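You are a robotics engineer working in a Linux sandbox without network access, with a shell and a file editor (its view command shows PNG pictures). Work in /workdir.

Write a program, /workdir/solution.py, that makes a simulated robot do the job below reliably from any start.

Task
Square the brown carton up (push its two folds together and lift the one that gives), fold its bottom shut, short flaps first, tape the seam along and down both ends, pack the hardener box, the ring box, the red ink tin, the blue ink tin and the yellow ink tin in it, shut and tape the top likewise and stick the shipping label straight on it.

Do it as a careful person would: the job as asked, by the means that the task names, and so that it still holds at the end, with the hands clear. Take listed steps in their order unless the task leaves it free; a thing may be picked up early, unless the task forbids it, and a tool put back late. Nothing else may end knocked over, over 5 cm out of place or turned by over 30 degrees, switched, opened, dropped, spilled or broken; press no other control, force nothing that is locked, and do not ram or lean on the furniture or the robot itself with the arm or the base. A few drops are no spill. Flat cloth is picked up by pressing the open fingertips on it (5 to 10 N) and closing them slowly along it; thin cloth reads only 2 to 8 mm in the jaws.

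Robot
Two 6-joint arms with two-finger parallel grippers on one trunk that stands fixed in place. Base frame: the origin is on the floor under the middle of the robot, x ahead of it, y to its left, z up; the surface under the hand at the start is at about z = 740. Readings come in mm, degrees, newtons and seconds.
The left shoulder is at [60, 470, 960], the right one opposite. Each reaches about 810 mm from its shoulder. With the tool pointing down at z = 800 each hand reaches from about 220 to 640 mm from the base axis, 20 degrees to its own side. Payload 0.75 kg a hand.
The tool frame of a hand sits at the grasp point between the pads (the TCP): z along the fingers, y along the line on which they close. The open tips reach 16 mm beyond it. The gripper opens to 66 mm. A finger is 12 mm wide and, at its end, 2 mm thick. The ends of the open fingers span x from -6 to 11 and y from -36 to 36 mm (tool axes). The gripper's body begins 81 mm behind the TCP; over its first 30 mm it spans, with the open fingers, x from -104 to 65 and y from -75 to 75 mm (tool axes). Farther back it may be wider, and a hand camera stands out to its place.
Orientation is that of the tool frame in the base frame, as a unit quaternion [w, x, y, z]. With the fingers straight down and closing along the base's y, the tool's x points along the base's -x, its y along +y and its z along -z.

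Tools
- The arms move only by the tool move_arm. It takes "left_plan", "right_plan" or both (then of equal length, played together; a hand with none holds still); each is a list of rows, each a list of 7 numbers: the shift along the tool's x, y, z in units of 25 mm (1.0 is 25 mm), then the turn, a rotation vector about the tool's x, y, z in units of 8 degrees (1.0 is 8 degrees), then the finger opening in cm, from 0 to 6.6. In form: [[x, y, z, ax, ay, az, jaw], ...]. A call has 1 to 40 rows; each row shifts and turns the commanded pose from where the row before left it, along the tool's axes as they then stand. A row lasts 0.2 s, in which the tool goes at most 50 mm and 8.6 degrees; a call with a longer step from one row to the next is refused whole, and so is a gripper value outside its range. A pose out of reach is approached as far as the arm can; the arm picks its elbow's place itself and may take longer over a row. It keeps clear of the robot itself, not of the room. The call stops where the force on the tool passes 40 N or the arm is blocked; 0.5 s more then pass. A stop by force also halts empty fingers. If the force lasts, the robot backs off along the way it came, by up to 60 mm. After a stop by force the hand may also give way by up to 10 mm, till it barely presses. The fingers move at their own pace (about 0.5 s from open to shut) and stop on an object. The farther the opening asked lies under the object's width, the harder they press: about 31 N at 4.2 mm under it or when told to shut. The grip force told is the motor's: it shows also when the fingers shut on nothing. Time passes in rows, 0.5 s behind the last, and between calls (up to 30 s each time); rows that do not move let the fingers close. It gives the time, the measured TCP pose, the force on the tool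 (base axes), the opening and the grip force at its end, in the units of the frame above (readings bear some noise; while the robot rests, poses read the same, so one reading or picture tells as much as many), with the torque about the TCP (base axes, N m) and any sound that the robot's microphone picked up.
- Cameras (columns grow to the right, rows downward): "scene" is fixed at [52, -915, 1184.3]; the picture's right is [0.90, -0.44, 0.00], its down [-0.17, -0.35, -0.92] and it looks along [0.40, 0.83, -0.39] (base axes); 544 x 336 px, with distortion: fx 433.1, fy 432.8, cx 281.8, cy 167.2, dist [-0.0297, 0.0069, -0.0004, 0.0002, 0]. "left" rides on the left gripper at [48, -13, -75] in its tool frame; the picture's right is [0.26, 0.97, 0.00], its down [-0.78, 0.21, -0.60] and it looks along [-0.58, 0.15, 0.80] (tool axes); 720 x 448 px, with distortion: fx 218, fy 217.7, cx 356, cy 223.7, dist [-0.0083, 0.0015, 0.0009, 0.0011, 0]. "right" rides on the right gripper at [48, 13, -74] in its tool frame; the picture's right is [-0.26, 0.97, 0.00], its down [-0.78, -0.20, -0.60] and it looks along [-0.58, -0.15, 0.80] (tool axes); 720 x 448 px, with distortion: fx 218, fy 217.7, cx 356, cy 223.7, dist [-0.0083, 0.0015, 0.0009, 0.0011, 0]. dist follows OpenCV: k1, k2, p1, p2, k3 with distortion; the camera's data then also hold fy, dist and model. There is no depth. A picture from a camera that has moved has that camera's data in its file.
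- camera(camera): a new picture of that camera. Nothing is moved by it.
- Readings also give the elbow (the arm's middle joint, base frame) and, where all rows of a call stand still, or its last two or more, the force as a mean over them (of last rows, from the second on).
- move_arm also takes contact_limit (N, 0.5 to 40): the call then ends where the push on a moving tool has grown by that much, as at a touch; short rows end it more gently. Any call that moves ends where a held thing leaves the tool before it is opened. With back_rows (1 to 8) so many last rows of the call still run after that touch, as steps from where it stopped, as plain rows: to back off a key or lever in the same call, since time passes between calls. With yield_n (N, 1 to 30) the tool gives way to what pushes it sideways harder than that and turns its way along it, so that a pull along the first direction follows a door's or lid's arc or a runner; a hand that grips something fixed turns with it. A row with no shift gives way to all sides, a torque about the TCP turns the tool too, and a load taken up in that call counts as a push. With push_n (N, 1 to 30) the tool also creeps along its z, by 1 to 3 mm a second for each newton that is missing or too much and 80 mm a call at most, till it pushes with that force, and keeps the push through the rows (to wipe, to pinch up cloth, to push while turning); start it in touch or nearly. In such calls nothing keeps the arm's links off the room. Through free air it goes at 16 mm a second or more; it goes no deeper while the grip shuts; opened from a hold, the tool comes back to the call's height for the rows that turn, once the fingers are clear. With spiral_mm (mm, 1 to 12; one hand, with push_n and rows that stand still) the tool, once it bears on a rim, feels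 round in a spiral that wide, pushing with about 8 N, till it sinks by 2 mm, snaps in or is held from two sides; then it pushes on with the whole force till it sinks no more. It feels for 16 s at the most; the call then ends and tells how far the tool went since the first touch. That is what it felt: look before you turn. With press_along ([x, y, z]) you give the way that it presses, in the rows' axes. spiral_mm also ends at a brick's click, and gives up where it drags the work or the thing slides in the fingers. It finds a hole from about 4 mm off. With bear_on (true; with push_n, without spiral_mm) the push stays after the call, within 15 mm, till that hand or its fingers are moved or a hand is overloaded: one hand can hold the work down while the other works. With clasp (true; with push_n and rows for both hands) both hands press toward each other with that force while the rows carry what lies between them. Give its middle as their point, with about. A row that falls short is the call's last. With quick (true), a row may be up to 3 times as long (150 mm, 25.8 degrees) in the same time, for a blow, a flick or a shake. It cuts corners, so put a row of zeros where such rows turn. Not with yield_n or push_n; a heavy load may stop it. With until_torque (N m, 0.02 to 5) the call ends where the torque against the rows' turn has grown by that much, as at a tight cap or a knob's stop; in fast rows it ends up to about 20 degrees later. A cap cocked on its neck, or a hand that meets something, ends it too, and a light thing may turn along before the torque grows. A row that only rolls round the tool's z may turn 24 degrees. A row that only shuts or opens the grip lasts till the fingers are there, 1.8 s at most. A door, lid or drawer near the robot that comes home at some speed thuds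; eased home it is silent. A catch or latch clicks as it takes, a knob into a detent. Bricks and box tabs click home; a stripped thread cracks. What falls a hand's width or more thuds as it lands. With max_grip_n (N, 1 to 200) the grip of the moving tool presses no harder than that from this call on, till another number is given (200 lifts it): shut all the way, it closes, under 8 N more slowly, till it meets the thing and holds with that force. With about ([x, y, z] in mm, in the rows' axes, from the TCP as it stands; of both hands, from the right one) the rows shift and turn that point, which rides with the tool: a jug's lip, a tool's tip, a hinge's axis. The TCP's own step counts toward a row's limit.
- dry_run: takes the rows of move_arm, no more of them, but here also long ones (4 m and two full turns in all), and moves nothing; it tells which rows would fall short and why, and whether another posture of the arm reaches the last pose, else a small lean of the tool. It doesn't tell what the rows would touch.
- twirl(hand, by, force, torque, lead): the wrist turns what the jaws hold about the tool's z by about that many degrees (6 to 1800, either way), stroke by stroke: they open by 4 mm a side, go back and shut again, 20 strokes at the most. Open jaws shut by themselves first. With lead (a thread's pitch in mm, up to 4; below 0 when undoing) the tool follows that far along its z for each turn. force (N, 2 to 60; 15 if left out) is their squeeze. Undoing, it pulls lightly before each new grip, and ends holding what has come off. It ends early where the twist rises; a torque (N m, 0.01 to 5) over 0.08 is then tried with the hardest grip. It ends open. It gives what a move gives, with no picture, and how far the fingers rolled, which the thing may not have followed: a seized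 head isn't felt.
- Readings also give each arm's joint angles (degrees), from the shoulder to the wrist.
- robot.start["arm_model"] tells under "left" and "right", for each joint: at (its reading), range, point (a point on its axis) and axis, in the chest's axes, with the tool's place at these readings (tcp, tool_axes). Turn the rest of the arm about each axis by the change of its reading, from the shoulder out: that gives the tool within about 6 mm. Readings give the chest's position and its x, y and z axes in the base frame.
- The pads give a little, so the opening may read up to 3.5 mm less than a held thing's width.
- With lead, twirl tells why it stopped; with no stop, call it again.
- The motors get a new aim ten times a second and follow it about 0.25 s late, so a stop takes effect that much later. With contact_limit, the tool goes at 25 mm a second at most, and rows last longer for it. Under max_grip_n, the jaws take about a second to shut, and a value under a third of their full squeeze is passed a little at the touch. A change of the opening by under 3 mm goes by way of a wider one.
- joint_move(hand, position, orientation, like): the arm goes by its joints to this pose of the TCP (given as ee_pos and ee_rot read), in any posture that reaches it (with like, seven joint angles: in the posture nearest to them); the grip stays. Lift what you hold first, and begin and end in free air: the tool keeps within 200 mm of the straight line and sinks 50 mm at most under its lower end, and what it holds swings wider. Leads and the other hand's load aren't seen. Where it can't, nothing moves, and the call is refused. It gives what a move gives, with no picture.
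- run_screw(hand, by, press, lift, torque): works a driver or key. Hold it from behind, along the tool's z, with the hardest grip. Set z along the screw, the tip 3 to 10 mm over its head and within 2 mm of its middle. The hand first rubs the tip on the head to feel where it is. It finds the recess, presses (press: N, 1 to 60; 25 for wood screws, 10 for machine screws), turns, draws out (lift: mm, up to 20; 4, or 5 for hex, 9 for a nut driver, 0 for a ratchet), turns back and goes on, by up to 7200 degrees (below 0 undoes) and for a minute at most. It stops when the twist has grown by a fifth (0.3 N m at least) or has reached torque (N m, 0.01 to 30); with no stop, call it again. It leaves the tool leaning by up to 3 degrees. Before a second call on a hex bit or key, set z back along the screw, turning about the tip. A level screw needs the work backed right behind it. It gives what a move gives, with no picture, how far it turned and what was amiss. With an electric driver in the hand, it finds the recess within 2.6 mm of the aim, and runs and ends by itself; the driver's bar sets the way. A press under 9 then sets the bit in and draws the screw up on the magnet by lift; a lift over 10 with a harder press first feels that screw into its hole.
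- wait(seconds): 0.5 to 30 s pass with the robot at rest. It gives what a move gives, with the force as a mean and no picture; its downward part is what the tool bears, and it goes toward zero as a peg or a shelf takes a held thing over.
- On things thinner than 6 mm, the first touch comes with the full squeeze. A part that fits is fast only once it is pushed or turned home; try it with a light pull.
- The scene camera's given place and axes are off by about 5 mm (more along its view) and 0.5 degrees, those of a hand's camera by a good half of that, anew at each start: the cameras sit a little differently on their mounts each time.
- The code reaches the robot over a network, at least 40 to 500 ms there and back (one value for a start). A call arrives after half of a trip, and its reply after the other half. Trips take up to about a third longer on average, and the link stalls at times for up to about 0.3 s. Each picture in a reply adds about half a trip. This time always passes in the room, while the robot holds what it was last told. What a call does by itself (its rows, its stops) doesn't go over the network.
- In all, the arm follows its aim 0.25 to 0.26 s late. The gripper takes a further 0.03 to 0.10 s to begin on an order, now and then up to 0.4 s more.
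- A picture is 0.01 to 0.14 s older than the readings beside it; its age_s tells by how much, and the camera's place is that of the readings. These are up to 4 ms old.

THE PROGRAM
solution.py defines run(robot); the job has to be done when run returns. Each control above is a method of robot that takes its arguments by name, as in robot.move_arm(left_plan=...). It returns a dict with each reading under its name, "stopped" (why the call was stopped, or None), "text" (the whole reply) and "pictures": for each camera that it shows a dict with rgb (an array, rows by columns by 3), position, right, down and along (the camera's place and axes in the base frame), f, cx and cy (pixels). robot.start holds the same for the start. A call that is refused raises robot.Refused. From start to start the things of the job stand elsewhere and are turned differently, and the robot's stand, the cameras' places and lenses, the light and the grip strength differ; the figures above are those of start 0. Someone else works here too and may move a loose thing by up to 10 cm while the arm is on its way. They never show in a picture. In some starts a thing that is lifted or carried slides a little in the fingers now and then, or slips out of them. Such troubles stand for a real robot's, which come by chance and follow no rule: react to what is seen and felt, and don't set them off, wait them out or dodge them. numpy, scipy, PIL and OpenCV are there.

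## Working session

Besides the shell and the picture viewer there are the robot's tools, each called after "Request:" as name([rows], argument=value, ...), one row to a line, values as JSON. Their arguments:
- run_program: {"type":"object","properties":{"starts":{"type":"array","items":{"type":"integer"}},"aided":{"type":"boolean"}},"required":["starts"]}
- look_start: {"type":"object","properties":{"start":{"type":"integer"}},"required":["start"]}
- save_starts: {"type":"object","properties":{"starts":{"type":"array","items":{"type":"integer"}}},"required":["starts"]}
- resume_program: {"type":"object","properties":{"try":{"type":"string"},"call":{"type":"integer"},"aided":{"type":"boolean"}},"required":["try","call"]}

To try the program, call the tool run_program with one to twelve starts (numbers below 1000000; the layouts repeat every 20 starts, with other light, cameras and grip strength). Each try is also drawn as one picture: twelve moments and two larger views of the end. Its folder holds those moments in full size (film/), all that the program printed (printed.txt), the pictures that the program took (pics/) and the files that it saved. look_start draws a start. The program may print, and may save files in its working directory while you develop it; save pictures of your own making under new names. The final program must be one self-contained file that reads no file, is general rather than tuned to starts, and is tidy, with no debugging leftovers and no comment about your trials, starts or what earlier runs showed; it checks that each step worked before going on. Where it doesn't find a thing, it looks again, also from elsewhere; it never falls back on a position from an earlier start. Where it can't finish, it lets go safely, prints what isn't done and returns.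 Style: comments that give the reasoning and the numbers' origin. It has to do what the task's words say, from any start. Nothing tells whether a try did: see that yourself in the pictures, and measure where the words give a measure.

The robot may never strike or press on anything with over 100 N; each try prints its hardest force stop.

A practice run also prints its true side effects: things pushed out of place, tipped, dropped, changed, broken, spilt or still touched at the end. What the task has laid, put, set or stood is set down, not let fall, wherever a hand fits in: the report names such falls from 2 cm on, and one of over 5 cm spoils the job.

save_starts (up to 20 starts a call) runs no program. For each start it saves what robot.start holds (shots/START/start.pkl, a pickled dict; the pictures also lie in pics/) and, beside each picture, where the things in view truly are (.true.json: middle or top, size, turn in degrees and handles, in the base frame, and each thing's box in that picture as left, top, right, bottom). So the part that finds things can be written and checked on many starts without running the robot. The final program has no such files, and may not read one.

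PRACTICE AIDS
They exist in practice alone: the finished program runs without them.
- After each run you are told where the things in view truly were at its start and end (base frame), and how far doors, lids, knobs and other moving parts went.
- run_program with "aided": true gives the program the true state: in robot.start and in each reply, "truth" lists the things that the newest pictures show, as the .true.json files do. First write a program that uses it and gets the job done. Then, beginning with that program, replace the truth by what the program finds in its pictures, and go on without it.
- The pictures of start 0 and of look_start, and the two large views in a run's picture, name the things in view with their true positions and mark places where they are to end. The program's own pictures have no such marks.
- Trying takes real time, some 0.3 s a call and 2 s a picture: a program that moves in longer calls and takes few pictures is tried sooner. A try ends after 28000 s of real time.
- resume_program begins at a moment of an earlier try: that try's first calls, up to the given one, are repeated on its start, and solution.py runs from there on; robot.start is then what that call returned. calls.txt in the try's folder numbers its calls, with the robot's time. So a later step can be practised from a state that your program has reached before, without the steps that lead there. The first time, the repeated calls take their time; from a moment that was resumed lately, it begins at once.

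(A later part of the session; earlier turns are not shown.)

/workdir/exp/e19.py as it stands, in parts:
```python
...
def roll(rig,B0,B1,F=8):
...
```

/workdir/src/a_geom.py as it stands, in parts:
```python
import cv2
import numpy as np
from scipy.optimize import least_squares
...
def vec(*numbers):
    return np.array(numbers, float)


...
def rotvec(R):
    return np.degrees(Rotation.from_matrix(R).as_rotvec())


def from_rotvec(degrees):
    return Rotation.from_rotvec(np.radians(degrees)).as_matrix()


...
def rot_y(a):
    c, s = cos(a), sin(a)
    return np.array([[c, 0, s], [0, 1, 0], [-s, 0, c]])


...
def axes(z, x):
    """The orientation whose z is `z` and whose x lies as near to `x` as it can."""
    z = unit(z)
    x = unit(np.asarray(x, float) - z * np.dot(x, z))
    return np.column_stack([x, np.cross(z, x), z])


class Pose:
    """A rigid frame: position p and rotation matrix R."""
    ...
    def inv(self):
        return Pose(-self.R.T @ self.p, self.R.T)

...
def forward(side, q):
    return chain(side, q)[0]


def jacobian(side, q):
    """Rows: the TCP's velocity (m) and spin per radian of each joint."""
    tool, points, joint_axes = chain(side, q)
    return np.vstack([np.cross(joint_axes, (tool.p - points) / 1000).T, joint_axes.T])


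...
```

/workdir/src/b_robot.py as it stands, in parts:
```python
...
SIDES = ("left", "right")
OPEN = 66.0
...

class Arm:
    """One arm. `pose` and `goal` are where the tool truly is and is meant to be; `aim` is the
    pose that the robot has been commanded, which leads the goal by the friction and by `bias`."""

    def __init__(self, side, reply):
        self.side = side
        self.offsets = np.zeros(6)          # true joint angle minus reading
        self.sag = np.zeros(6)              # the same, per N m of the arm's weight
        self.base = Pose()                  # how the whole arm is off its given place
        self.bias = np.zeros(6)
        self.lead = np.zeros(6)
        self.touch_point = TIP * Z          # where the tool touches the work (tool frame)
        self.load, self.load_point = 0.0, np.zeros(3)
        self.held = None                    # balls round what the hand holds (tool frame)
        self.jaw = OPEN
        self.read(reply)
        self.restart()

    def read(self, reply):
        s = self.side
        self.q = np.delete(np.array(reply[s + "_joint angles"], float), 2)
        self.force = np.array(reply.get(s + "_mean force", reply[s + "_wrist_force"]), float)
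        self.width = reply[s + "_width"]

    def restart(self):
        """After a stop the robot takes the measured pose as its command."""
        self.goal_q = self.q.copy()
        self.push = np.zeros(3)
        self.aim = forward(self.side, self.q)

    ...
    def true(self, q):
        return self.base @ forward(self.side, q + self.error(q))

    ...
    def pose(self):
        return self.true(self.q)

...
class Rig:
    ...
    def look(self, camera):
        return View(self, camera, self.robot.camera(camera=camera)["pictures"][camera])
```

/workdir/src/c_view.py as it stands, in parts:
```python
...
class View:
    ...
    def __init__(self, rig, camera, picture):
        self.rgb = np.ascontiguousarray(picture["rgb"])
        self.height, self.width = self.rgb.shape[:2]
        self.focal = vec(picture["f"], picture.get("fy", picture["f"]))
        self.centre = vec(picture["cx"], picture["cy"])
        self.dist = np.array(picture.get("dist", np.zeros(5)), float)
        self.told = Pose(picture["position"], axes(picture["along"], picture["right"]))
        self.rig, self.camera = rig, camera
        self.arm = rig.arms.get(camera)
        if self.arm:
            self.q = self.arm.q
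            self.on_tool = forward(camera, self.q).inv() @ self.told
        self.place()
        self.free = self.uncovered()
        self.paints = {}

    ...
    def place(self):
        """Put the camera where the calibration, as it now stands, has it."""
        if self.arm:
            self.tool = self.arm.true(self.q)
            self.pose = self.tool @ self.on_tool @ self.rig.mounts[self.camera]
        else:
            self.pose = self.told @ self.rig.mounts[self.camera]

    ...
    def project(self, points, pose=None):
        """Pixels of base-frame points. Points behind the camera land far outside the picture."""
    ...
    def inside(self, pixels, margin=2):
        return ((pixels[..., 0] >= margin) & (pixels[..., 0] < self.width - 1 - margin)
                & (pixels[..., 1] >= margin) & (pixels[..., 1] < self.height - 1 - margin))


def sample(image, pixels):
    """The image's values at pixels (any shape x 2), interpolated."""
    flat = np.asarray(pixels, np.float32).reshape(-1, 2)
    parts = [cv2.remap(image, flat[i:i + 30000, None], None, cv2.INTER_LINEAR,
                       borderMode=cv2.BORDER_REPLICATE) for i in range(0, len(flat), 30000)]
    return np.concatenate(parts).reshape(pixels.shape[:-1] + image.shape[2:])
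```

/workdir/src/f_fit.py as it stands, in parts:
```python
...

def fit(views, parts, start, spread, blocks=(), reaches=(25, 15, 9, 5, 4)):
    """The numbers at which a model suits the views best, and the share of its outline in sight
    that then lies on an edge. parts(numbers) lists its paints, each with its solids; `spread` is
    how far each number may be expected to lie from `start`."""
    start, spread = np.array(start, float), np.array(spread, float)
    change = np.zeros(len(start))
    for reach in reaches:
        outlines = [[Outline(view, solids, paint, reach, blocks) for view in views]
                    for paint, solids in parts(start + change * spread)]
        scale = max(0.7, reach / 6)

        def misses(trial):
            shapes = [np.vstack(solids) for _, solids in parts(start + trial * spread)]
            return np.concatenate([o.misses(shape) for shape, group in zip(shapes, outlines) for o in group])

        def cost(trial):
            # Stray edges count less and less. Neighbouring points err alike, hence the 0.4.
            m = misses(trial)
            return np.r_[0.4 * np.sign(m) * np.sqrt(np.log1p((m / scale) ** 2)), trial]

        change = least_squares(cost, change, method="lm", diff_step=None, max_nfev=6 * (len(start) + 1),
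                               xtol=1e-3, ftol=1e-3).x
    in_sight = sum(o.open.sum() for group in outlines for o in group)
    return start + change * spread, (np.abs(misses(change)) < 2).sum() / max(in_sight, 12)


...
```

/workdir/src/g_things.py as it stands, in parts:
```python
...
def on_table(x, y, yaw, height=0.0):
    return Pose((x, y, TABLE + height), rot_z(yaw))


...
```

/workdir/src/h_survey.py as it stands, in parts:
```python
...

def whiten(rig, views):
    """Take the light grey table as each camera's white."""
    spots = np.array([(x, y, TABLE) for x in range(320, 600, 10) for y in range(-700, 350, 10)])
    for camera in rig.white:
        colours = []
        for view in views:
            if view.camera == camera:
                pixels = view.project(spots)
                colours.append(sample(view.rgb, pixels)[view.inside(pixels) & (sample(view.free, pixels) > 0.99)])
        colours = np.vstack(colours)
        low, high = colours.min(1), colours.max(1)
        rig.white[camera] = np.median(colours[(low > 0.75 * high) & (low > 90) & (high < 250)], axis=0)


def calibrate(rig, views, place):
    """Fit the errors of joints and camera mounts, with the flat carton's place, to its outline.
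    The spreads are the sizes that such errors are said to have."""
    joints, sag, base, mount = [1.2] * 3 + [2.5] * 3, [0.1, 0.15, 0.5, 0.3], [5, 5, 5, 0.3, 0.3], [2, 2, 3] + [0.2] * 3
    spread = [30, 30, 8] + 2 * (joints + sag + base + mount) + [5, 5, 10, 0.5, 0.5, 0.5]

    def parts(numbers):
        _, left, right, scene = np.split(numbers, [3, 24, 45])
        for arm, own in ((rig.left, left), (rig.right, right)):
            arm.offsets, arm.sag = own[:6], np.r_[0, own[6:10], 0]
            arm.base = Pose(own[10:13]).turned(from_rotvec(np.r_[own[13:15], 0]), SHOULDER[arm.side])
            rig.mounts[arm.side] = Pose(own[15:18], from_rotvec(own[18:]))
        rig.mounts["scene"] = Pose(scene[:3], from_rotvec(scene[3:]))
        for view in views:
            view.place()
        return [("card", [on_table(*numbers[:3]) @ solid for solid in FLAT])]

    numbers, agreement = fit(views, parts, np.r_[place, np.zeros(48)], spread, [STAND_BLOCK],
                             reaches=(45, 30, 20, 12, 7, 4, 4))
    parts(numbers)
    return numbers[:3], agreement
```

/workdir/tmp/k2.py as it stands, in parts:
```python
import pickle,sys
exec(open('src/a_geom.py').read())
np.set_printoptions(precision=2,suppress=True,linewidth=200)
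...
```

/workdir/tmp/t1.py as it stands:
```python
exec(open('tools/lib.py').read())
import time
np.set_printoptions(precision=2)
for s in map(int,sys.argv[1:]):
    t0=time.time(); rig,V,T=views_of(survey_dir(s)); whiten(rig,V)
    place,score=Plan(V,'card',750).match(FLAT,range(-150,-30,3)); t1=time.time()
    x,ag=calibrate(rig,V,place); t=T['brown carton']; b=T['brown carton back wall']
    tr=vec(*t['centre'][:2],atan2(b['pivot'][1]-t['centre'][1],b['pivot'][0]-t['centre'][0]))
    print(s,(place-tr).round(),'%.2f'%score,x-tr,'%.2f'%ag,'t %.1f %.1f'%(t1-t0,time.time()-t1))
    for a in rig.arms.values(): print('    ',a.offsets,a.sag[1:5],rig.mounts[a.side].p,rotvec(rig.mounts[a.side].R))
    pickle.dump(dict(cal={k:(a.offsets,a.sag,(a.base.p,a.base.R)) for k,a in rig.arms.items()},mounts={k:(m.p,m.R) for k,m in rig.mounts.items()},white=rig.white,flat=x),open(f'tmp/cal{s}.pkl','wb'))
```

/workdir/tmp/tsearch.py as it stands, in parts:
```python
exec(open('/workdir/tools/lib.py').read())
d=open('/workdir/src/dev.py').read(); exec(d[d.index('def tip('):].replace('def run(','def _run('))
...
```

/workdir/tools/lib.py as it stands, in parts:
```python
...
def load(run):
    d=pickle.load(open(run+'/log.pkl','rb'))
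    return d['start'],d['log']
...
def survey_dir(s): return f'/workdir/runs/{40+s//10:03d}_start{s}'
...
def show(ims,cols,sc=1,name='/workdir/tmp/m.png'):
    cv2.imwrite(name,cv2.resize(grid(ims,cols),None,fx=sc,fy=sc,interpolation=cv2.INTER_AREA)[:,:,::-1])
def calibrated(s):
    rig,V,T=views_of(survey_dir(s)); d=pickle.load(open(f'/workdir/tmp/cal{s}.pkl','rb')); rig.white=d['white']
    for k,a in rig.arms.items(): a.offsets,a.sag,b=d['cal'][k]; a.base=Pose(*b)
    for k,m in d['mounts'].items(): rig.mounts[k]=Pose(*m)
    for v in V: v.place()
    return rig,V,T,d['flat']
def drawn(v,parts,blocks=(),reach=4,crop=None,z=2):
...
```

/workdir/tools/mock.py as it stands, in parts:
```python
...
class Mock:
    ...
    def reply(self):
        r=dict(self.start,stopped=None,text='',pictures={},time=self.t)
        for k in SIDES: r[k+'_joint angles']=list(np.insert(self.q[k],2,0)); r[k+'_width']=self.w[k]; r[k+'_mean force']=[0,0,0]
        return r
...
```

View /workdir/tmp/m.png

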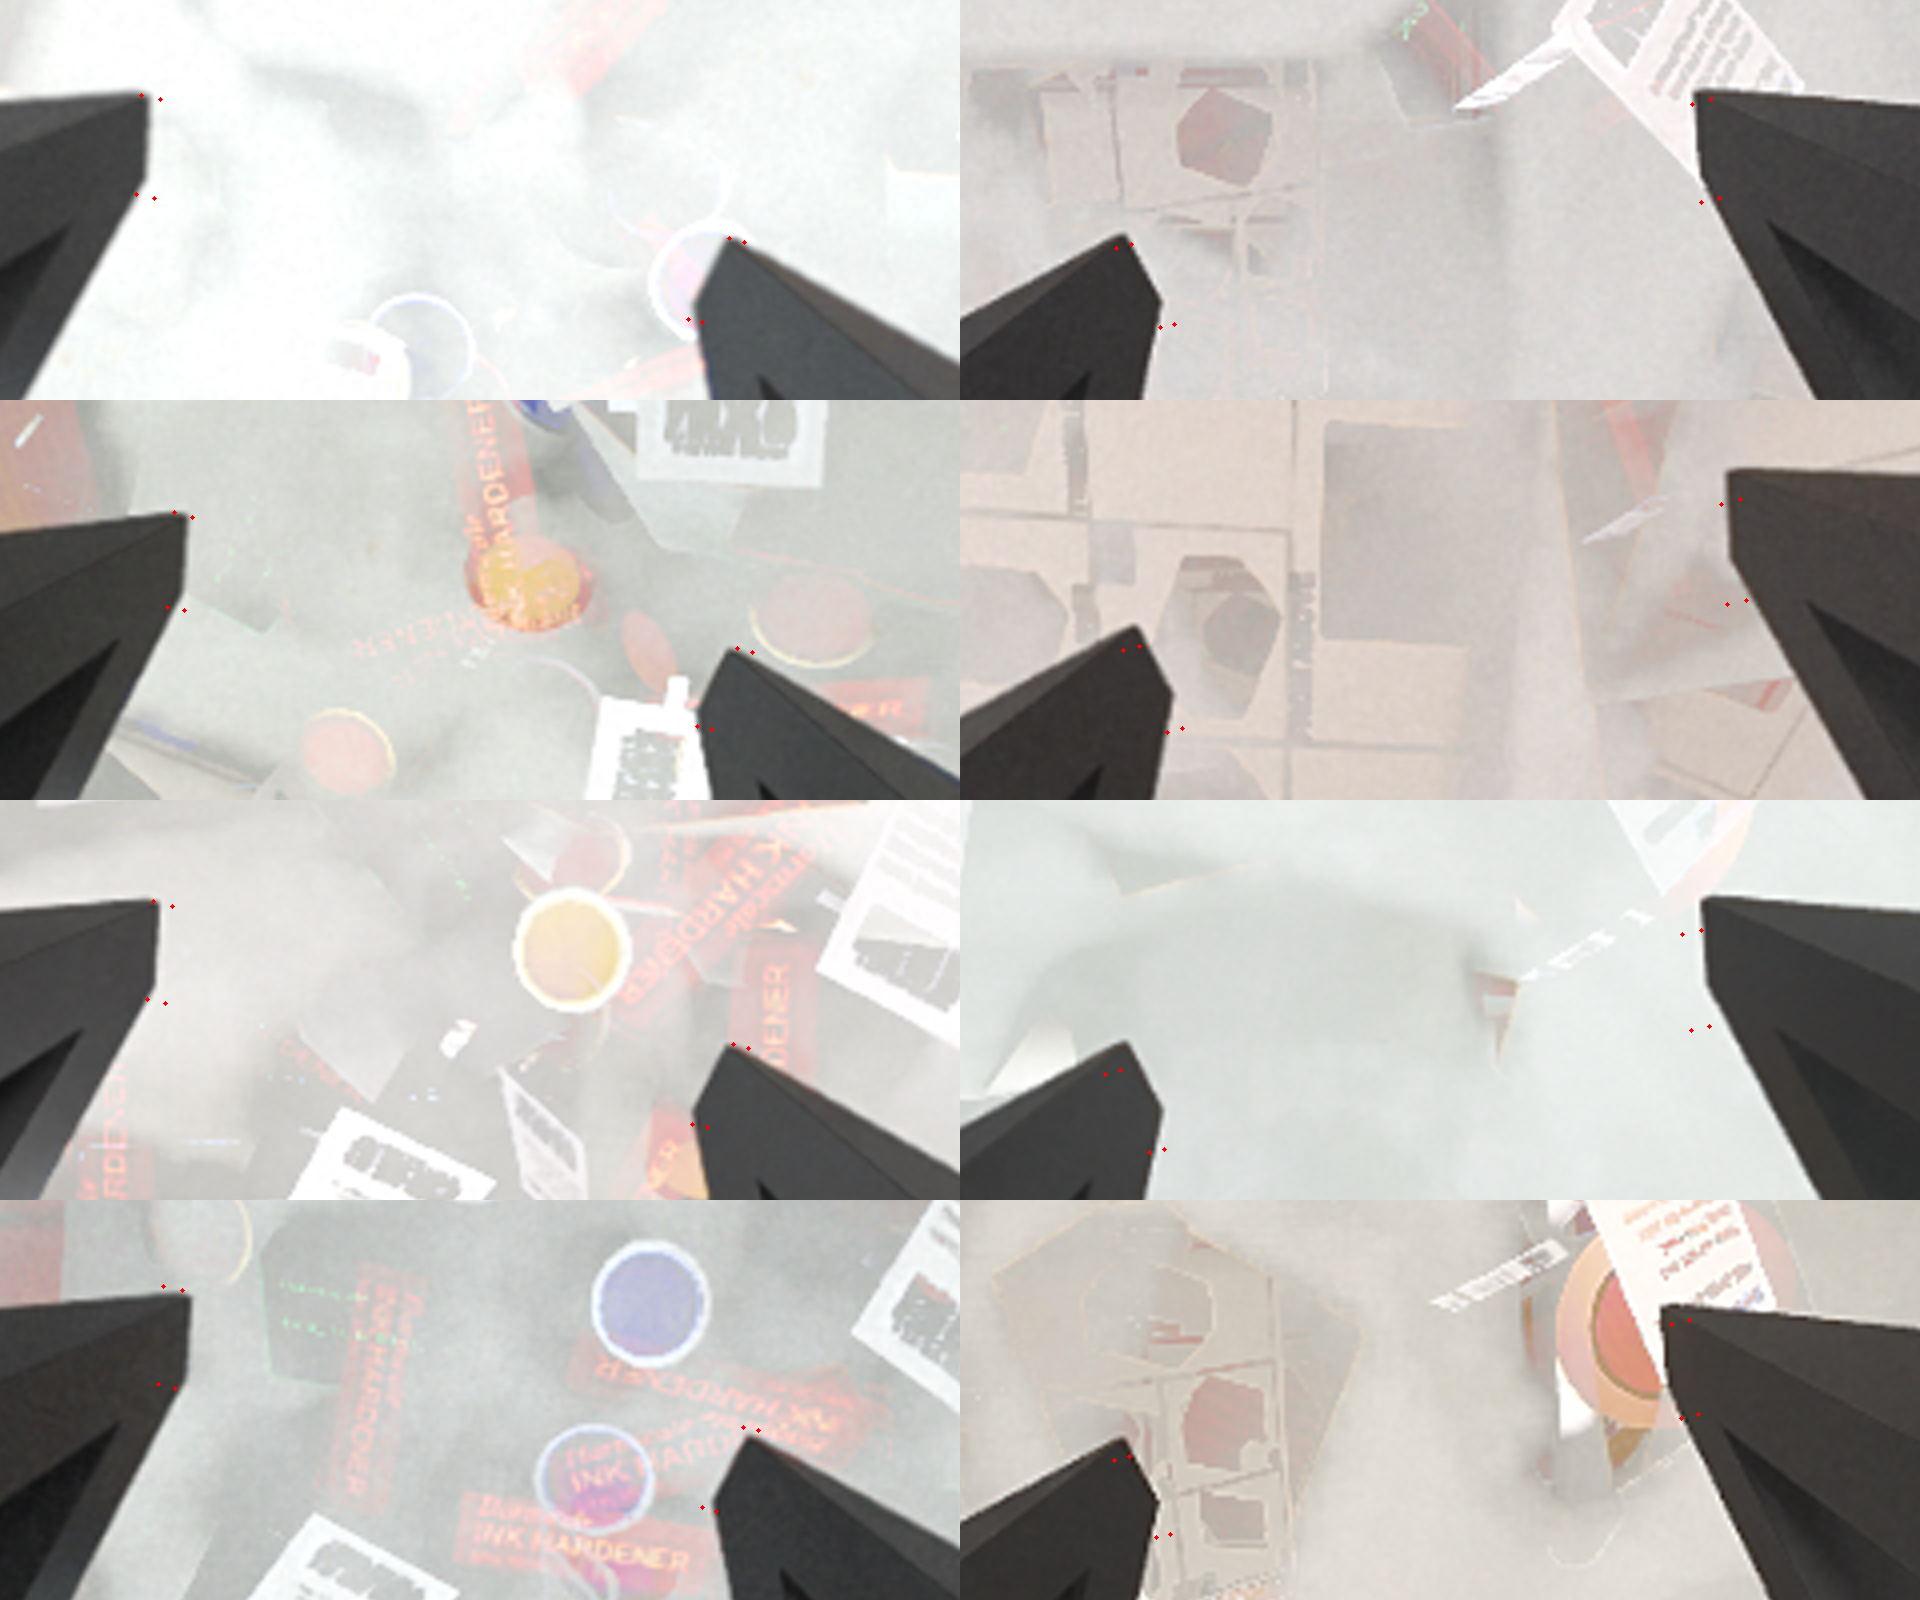

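```bash
cd /workdir; export OMP_NUM_THREADS=1; python3 - <<'E'
p='src/f_fit.py'; s=open(p).read()
s=s.replace("def fit(views, parts, start","def fit(parts, start")
s=s.replace('''that then lies on an edge. parts(numbers) lists its paints, each with its solids; `spread` is
    how far each number may be expected to lie from `start`."""''','''that then lies on an edge. parts(numbers) lists views, paint and solids for each of its parts;
    `spread` is how far each number may be expected to lie from `start`."""''')
s=s.replace("for paint, solids in parts(start + change * spread)]","for views, paint, solids in parts(start + change * spread)]")
s=s.replace("for _, solids in parts(start + trial","for _, _, solids in parts(start + trial")
s=s.replace(" diff_step=None,","")
open(p,'w').write(s)
p='src/h_survey.py'; s=open(p).read()
s=s.replace('''def calibrate(''','''def portrait(views):
    """The fingers against a bright ground: each pixel at its brightest in the views of one hand."""
    view = copy.copy(views[0])
    view.rgb, view.paints = np.max([v.rgb for v in views], axis=0), {}
    view.free = np.ones_like(view.free)
    return view


def calibrate(''')
open(p,'w').write(s)
p='src/a_geom.py'; s=open(p).read(); s=s.replace("import cv2\n","import copy\n\nimport cv2\n"); open(p,'w').write(s)
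E
cat > tmp/t8.py <<'E'
exec(open('tools/lib.py').read())
np.set_printoptions(precision=2)
W=[]
for s in range(20):
    rig,V,T,x=calibrated(s)
    for k in SIDES:
        v=portrait([v for v in V if v.camera==k]); v.w=rig.arms[k].width; v.on=Pose(np.mean([u.on_tool.p for u in V if u.camera==k],0),v.on_tool.R); W.append(v)
print([round(v.w,1) for v in W[:8]], np.std([u.on_tool.p for u in V if u.camera==k],0),np.std([rotvec(u.on_tool.R) for u in V if u.camera==k],0))
def fing(g,w): return [np.array([(x,sg*(w/2+g[6]+y),z) for z,xs,t in ((16,g[0:2],2),(-14,g[2:4],g[4])) for x in xs for y in (0,t)]) for sg in (-1,1)]
g=vec(-6,6,-14,15,8,0,0); M=np.zeros((40,6))
for it in range(3):
    for k,v in enumerate(W):
        def parts(n):
            v.pose=v.on@Pose(n[:3],from_rotvec(n[3:])); return [([v],'dark',fing(g,v.w))]
        M[k],ag=fit(parts,np.zeros(6),[2,2,3,.2,.2,.2],reaches=(8,5,3,2)); parts(M[k]); v.ag=ag
    G=[]
    for k,v in enumerate(W):
        def parts(n):
            v.pose=v.on@Pose(n[:3],from_rotvec(n[3:6])); return [([v],'dark',fing(n[6:],v.w))]
        n,ag=fit(parts,np.r_[M[k],g],[2,2,3,.2,.2,.2,.01,1,1,1,2,.01,.01],reaches=(3,2)); G.append(n[6:])
    print(g,'ag',np.mean([v.ag for v in W]),'L',M[::2].mean(0),'R',M[1::2].mean(0),'sd',M.std(0)); g=np.mean(G,0); print(np.std(G,0))
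print('tool-frame mean',np.mean([v.on.R@m[:3] for v,m in zip(W,M)][::2],0),np.mean([v.on.R@m[:3] for v,m in zip(W,M)][1::2],0))
show([drawn(v,[('dark',fing(g,v.w))],reach=2,z=3)[400:900,400:1800] for v in W[:2]],1,1)
E
python3 tmp/t8.py
```

```text
[65.9, 65.9, 65.9, 65.9, 66.1, 66.1, 66.0, 66.0] [0.63 0.8  0.59] [0.09 0.11 0.1 ]
[ -6.   6. -14.  15.   8.   0.   0.] ag 0.390742222258455 L [ 0.31  1.03  2.69 -0.03  0.01 -0.02] R [ 0.49  0.72  2.82 -0.03  0.01  0.02] sd [1.06 1.73 1.91 0.03 0.03 0.04]
[0.   0.22 0.21 0.18 0.41 0.   0.  ]
[ -6.     6.02 -13.5   14.42   7.76   0.     0.  ] ag 0.4214970115694861 L [ 0.27  1.13  3.06 -0.02  0.01 -0.04] R [ 0.43  0.97  3.23 -0.02  0.01  0.03] sd [1.17 1.77 2.05 0.04 0.03 0.05]
[0.   0.26 0.23 0.2  0.47 0.   0.  ]
[ -6.     5.78 -12.95  14.04   7.55   0.     0.  ] ag 0.4581870867013774 L [ 0.28  1.32  3.62 -0.01  0.01 -0.05] R [ 0.46  1.24  3.43 -0.01  0.01  0.03] sd [1.23 1.64 2.58 0.03 0.03 0.05]
[0.   0.24 0.19 0.19 0.44 0.   0.  ]
tool-frame mean [-3.04  1.1   2.12] [-3.06 -0.34  2.01]
```

View /workdir/tmp/m.png

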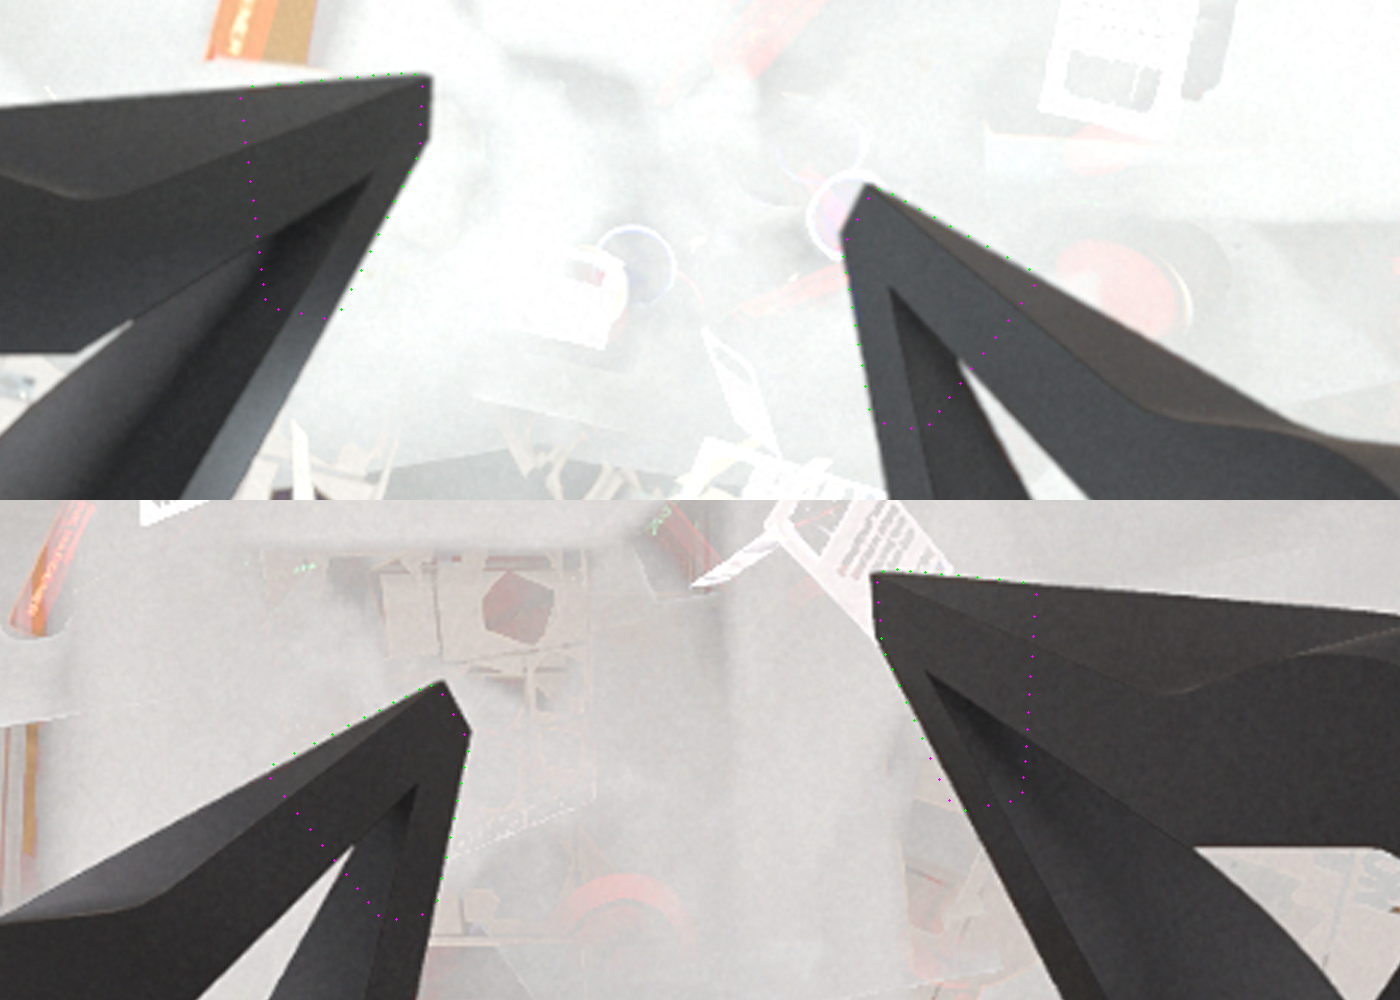

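```bash
cd /workdir; export OMP_NUM_THREADS=1; python3 - <<'E'
exec(open('/workdir/tools/lib.py').read())
st,L=load(survey_dir(0)); print(L[1]['reply'].keys(), L[0]['reply']['left_ee_rot'], L[1]['reply']['pictures']['left'])
p='src/b_robot.py'; s=open(p).read()
s=s.replace('''        self.read(reply)
        self.restart()

    def read(self, reply):
        s = self.side
        self.q = np.delete(np.array(reply[s + "_joint angles"], float), 2)
''','''        self.read(reply)
        self.restart()
        self.eye = self.aim.inv() @ camera_pose(reply["pictures"][side])

    def read(self, reply):
        """The tool's pose reads steadier than the joint angles, so these only pick the posture."""
        s = self.side
        tool = Pose(reply[s + "_ee_pos"], Rotation.from_quat(np.roll(reply[s + "_ee_rot"], -1)).as_matrix())
        angles = np.delete(np.array(reply[s + "_joint angles"], float), 2)
        off = forward(s, angles)
        twist = np.r_[np.degrees(tool.p - off.p) / 1000, rotvec(tool.R @ off.R.T)]
        self.q = angles + np.linalg.pinv(jacobian(s, angles), 0.01) @ twist
''')
s=s.replace('''class Arm:''','''def camera_pose(picture):
    return Pose(picture["position"], axes(picture["along"], picture["right"]))


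class Arm:''')
open(p,'w').write(s)
p='src/c_view.py'; s=open(p).read()
s=s.replace('Pose(picture["position"], axes(picture["along"], picture["right"]))','camera_pose(picture)')
s=s.replace('''            self.tool = self.arm.true(self.q)
            self.pose = self.tool @ self.on_tool @ self.rig.mounts[self.camera]
''','''            self.tool = self.arm.true(self.q) @ self.crept
            self.pose = self.tool @ self.arm.eye @ self.rig.mounts[self.camera]
''')
s=s.replace("self.on_tool = forward(camera, self.q).inv() @ self.told","self.crept = forward(camera, self.q).inv() @ self.told @ self.arm.eye.inv()     # since its reading")
open(p,'w').write(s)
E
cat > tmp/t8.py <<'E'
exec(open('tools/lib.py').read())
np.set_printoptions(precision=2)
W=[]
for s in range(20):
    rig,V,T,x=calibrated(s)
    if s<3: print(np.mean([u.crept.p for u in V[:16:2]],0),np.std([u.crept.p for u in V[:16]],0),np.std([rotvec(u.crept.R) for u in V[:16]],0))
    for k in SIDES:
        v=portrait([v for v in V if v.camera==k]); v.w=66; v.on=rig.arms[k].eye; W.append(v)
def fing(g,w): return [np.array([(x,sg*(w/2+g[6]+y),z) for z,xs,t in ((g[5],g[0:2],g[7]),(-14,g[2:4],g[4])) for x in xs for y in (0,t)]) for sg in (-1,1)]
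g=vec(-6,6,-14,15,8,16,0,2)
def parts(n):
    for k,v in enumerate(W[:16]): v.pose=v.on@Pose(n[8+3*k:11+3*k])
    return [(W[:16],'dark',fing(n[:8],66))]
n,ag=fit(parts,np.r_[g,np.zeros(48)],[3,3,4,4,5,2,1,1]+[2,2,3]*16,reaches=(8,5,3,2,2)); g=n[:8]; print(g,ag)
M=np.zeros((40,6))
for k,v in enumerate(W):
    def parts(n):
        v.pose=v.on@Pose(n[:3],from_rotvec(n[3:])); return [([v],'dark',fing(g,v.w))]
    M[k],ag=fit(parts,np.zeros(6),[2,2,3,.2,.2,.2],reaches=(8,5,3,2)); parts(M[k]); v.ag=ag
print('ag',np.min([v.ag for v in W]),'sd',M.std(0),'tool-frame mean',np.mean([v.on.R@m[:3] for v,m in zip(W,M)][::2],0),np.mean([v.on.R@m[:3] for v,m in zip(W,M)][1::2],0))
print('true eye', np.mean([(v.on@m[:3]) for v,m in zip(W,M)][::2],0),np.std([(v.on@m[:3]) for v,m in zip(W,M)][::2],0),'told sd',np.std([v.on.p for v in W][::2],0))
show([drawn(v,[('dark',fing(g,v.w))],reach=2,z=3)[400:800,400:1800] for v in W[:2]],1,1)
E
python3 tmp/t8.py
```

```text
dict_keys(['stopped', 'text', 'taken', 'truth', 'pictures']) [0.115, -0.004, 0.991, -0.065] {'position': array([ 187.2,   46.2, 1062.4]), 'right': array([-0.2,  1. , -0.2]), 'down': array([0.6, 0.3, 0.7]), 'along': array([ 0.7,  0.1, -0.7]), 'f': 218.0, 'cx': 356.0, 'cy': 223.7, 'fy': 217.7, 'dist': array([-0.,  0.,  0.,  0.,  0.]), 'model': 'radial', 'age_s': 0.028, 'file': 'c002_left.png'}
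[0.49 0.81 0.27] [0.52 0.59 0.41] [0.11 0.11 0.12]
[ 1.77 -0.21  0.17] [0.99 1.07 0.58] [0.12 0.07 0.07]
[-0.54  0.81  0.08] [0.6  0.53 0.51] [0.11 0.14 0.12]
[ -3.72   6.4  -10.18  14.32  11.27  18.78   0.98   1.5 ] 0.6357723577235772
ag 0.5797101449275363 sd [1.67 2.09 3.81 0.04 0.04 0.07] tool-frame mean [-0.77  1.32 -0.06] [-0.75  0.05  0.74]
true eye [ 47.38 -11.53 -74.69] [2.54 1.77 2.69] told sd [0.95 0.78 0.15]
```

View /workdir/tmp/m.png

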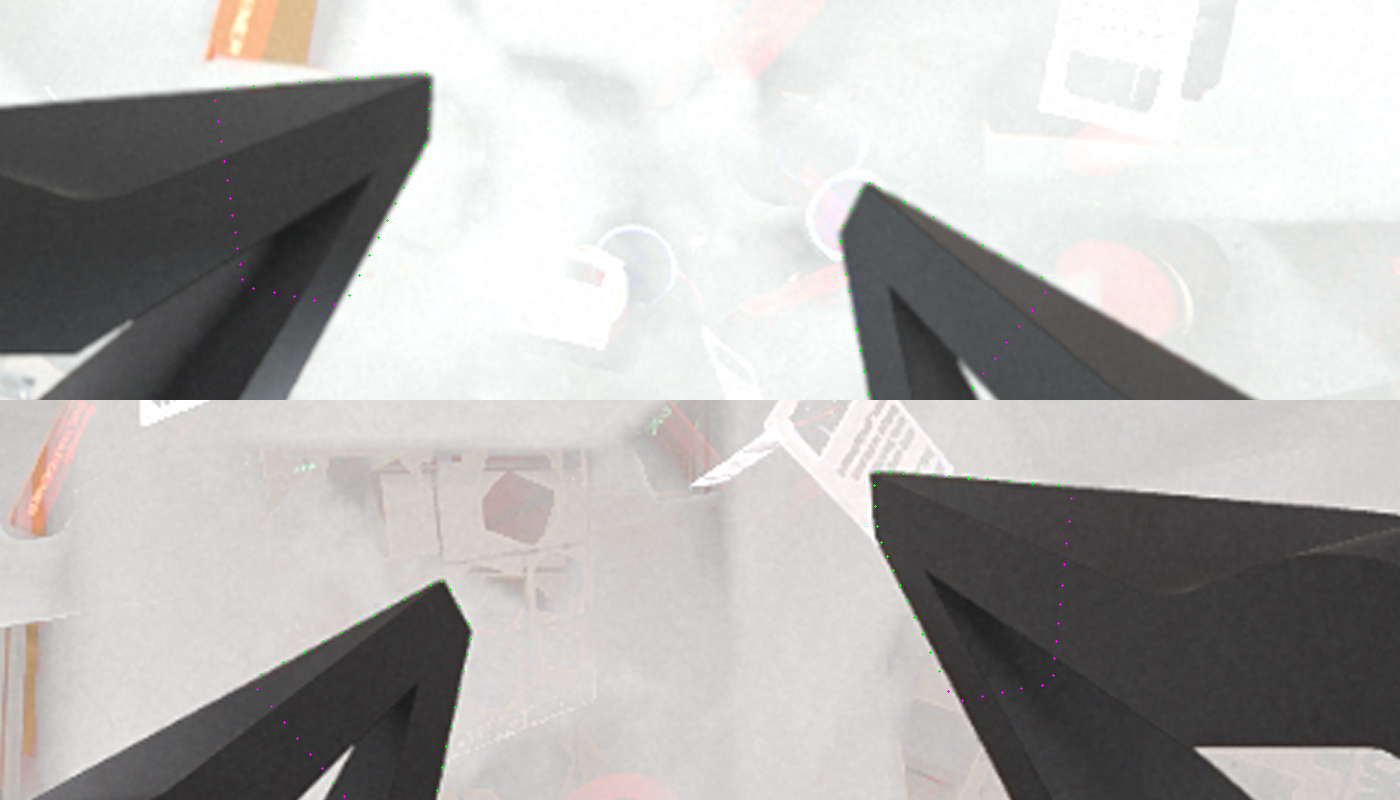

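```bash
cd /workdir; export OMP_NUM_THREADS=1; python3 - <<'E'
p='src/h_survey.py'; s=open(p).read()
s=s.replace('''def whiten(''','''# The ends of the open fingers as the hands' own cameras show them.
FINGER_ENDS = [np.array([(x, side * (OPEN / 2 + y), z) for z, xs, ys in ((18.5, (-3, 7.1), (1, 2.5)), (-14, (-9.4, 15), (1, 12.3)))
                         for x in xs for y in ys]) for side in (-1, 1)]


def whiten(''')
s=s.replace('''    def parts(numbers):
        _, left''','''    portraits = [portrait([view for view in views if view.camera == side]) for side in SIDES]

    def parts(numbers):
        _, left''')
s=s.replace('''        for view in views:
            view.place()
        return [("card", [on_table(*numbers[:3]) @ solid for solid in FLAT])]
''','''        for view in views + portraits:
            view.place()
        return ([(views, "card", [on_table(*numbers[:3]) @ solid for solid in FLAT])]
                + [([view], "dark", [view.tool @ end for end in FINGER_ENDS]) for view in portraits])
''')
open(p,'w').write(s)
E
(python3 tmp/t1.py 0 1 2 3 4 5 6 7 8 9 > tmp/o1 &  python3 tmp/t1.py 10 11 12 13 14 15 16 17 18 19 > tmp/o2; wait); cat tmp/o1 tmp/o2 | grep -v '^   ' | cut -d']' -f2,3 | paste - - - -
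cat > tmp/t9.py <<'E'
exec(open('tools/lib.py').read())
import warnings; warnings.simplefilter('ignore')
def ortho(V,F,x,y,z,S=0.5):
    ys,xs=np.meshgrid(np.arange(y[1],y[0],-S),np.arange(x[1],x[0],-S)); P=F@np.stack([xs,ys,xs*0+z],-1); A=[]
    for v in V:
        u=v.project(P); d=v.pose.p-P; ok=v.inside(u)&(sample(v.free,u)>0.99)&(d[...,2]/np.linalg.norm(d,axis=-1)>0.4)
        A.append(np.where(ok[...,None],sample(v.rgb,u),np.nan))
    return A
A=[[],[],[],[]]
for s in (4,10,12,14):
    rig,V,T,x=calibrated(s); t=T['brown carton']; G=on_table(*x)@on_table(*t['centre'][:2],t['yaw']).inv()
    P=lambda n: G@on_table(*T[n]['centre'][:2],T[n]['yaw'])
    A[0]+=ortho(V,P('shipping label'),(-100,100),(-100,100),75)
    A[1]+=ortho(V,P('red tape gun')@Pose([141.5,-50.5,0]),(-180,20),(-50,150),55)
    A[2]+=ortho(V,P('red tape gun')@Pose([141.5,-50.5,0]),(-330,-130),(-50,150),46)
    A[3]+=ortho(V,P([k for k in T if k[0]=='ink tin'][0]),(-50,50),(-50,50),40,.25)
ims=[np.nan_to_num(np.nanmedian(a,0)).astype(np.uint8).copy() for a in A]
for im in ims: im[::40,::4]=(255,0,255); im[::4,::40]=(255,0,255)
show(ims,4,1.2)
E
python3 tmp/t9.py
```

```text
Traceback (most recent call last):
  File "/workdir/tmp/t1.py", line 7, in <module>
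    x,ag=calibrate(rig,V,place); t=T['brown carton']; b=T['brown carton back wall']
         ~~~~~~~~~^^^^^^^^^^^^^
  File "/workdir/src/h_survey.py", line 54, in calibrate
    numbers, agreement = fit(views, parts, np.r_[place, np.zeros(48)], spread, [STAND_BLOCK],
                         ~~~^^^^^^^^^^^^^^^^^^^^^^^^^^^^^^^^^^^^^^^^^^^^^^^^^^^^^^^^^^^^^^^^^
TypeError: fit() got multiple values for argument 'reaches'
Traceback (most recent call last):
  File "/workdir/tmp/t1.py", line 7, in <module>
    x,ag=calibrate(rig,V,place); t=T['brown carton']; b=T['brown carton back wall']
         ~~~~~~~~~^^^^^^^^^^^^^
  File "/workdir/src/h_survey.py", line 54, in calibrate
    numbers, agreement = fit(views, parts, np.r_[place, np.zeros(48)], spread, [STAND_BLOCK],
                         ~~~^^^^^^^^^^^^^^^^^^^^^^^^^^^^^^^^^^^^^^^^^^^^^^^^^^^^^^^^^^^^^^^^^
TypeError: fit() got multiple values for argument 'reaches'
```

View /workdir/tmp/m.png

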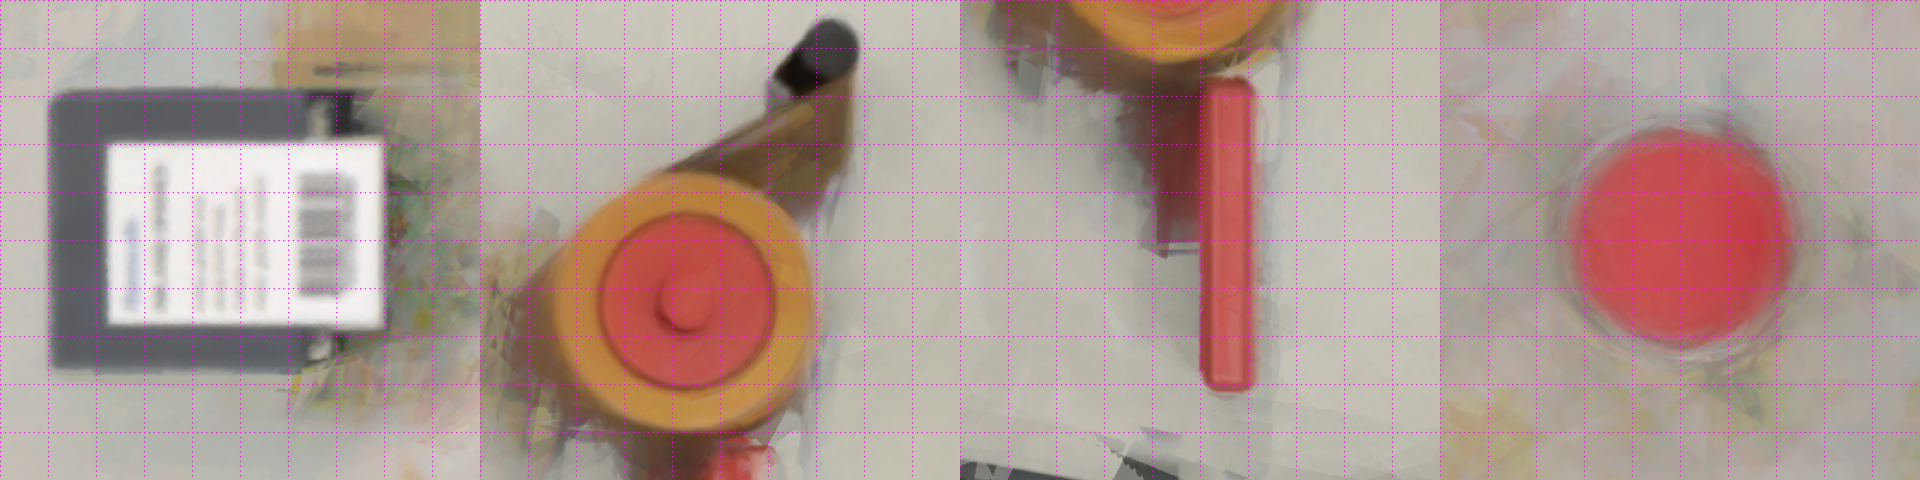

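```bash
cd /workdir; export OMP_NUM_THREADS=1; sed -i 's/fit(views, parts, np.r_/fit(parts, np.r_/' src/h_survey.py; (python3 tmp/t1.py 0 1 2 3 4 5 6 7 8 9 > tmp/o1 &  python3 tmp/t1.py 10 11 12 13 14 15 16 17 18 19 > tmp/o2; wait); cat tmp/o1 tmp/o2 | grep -v '^   ' | cut -d']' -f2,3 | paste - - - -
cat > tmp/t10.py <<'E'
exec(open('tmp/t9.py').read().split('A=[[],')[0])
A=[[],[],[],[]]
for s in (0,2,3,7,9,10,13,18):
    rig,V,T,x=calibrated(s); t=T['brown carton']; G=on_table(*x)@on_table(*t['centre'][:2],t['yaw']).inv()
    t=T['carton leaflet']; F=G@on_table(*t['centre'][:2],t['yaw']+90)
    for k,(x0,a) in enumerate(((-96,60),(-96,64),(-96,68),(-96,72))): A[k]+=ortho([v for v in V if v.pose.p[2]>1000],F@Pose([x0,0,0],rot_y(-a)),(-40,320),(-240,240),0,1)
print(t)
ims=[np.nan_to_num(np.nanmedian(a,0)).astype(np.uint8).copy() for a in A]
for im in ims: im[::40,::4]=(255,0,255); im[::4,::40]=(255,0,255)
show(ims,2,1.6)
E
python3 tmp/t10.py
```

```text
 0.68 [-0.61  3.2  -0.02] 0.91 t 0.8 7.3	 0.61 [ 3.72  0.13 -0.35] 0.91 t 0.7 7.0	 0.61 [-1.34 -1.5   0.31] 0.87 t 0.7 7.0	 0.65 [1.56 3.32 0.33] 0.89 t 0.7 7.5
 0.64 [-0.11 -1.3   0.02] 0.91 t 0.8 7.7	 0.49 [-1.88  3.49  0.13] 0.94 t 0.8 6.6	 0.73 [-3.74 -1.06  0.09] 0.92 t 0.8 7.4	 0.55 [8.81 0.32 0.01] 0.91 t 0.8 7.0
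 0.60 [-3.4  -1.74 -0.15] 0.90 t 0.8 8.0	 0.65 [ 1.24  0.24 -0.51] 0.89 t 0.8 6.5	 0.64 [-1.16  2.49  0.07] 0.90 t 0.8 7.4	 0.68 [1.21 1.74 0.03] 0.93 t 0.8 6.4
 0.61 [-3.15 -0.95  0.06] 0.91 t 0.8 7.0	 0.62 [-4.85  2.02 -0.21] 0.89 t 0.7 7.2	 0.64 [2.02 2.01 0.5 ] 0.94 t 0.8 7.3	 0.67 [ 0.88 -0.06 -0.27] 0.91 t 0.8 7.0
 0.51 [-2.92  0.64  0.01] 0.89 t 0.8 8.1	 0.61 [-2.79 -0.37  0.06] 0.91 t 0.8 7.3	 0.62 [0.53 2.38 0.27] 0.91 t 0.8 6.8	 0.59 [-1.91 -1.66  0.04] 0.89 t 0.8 6.7
{'name': 'carton leaflet', 'centre': [704.0, -247.0, 873.0], 'size': [420.0, 193.0, 265.0], 'yaw': -90.0, 'tilt': 0, 'foot_top_z': [740.0, 1005.0]}
```

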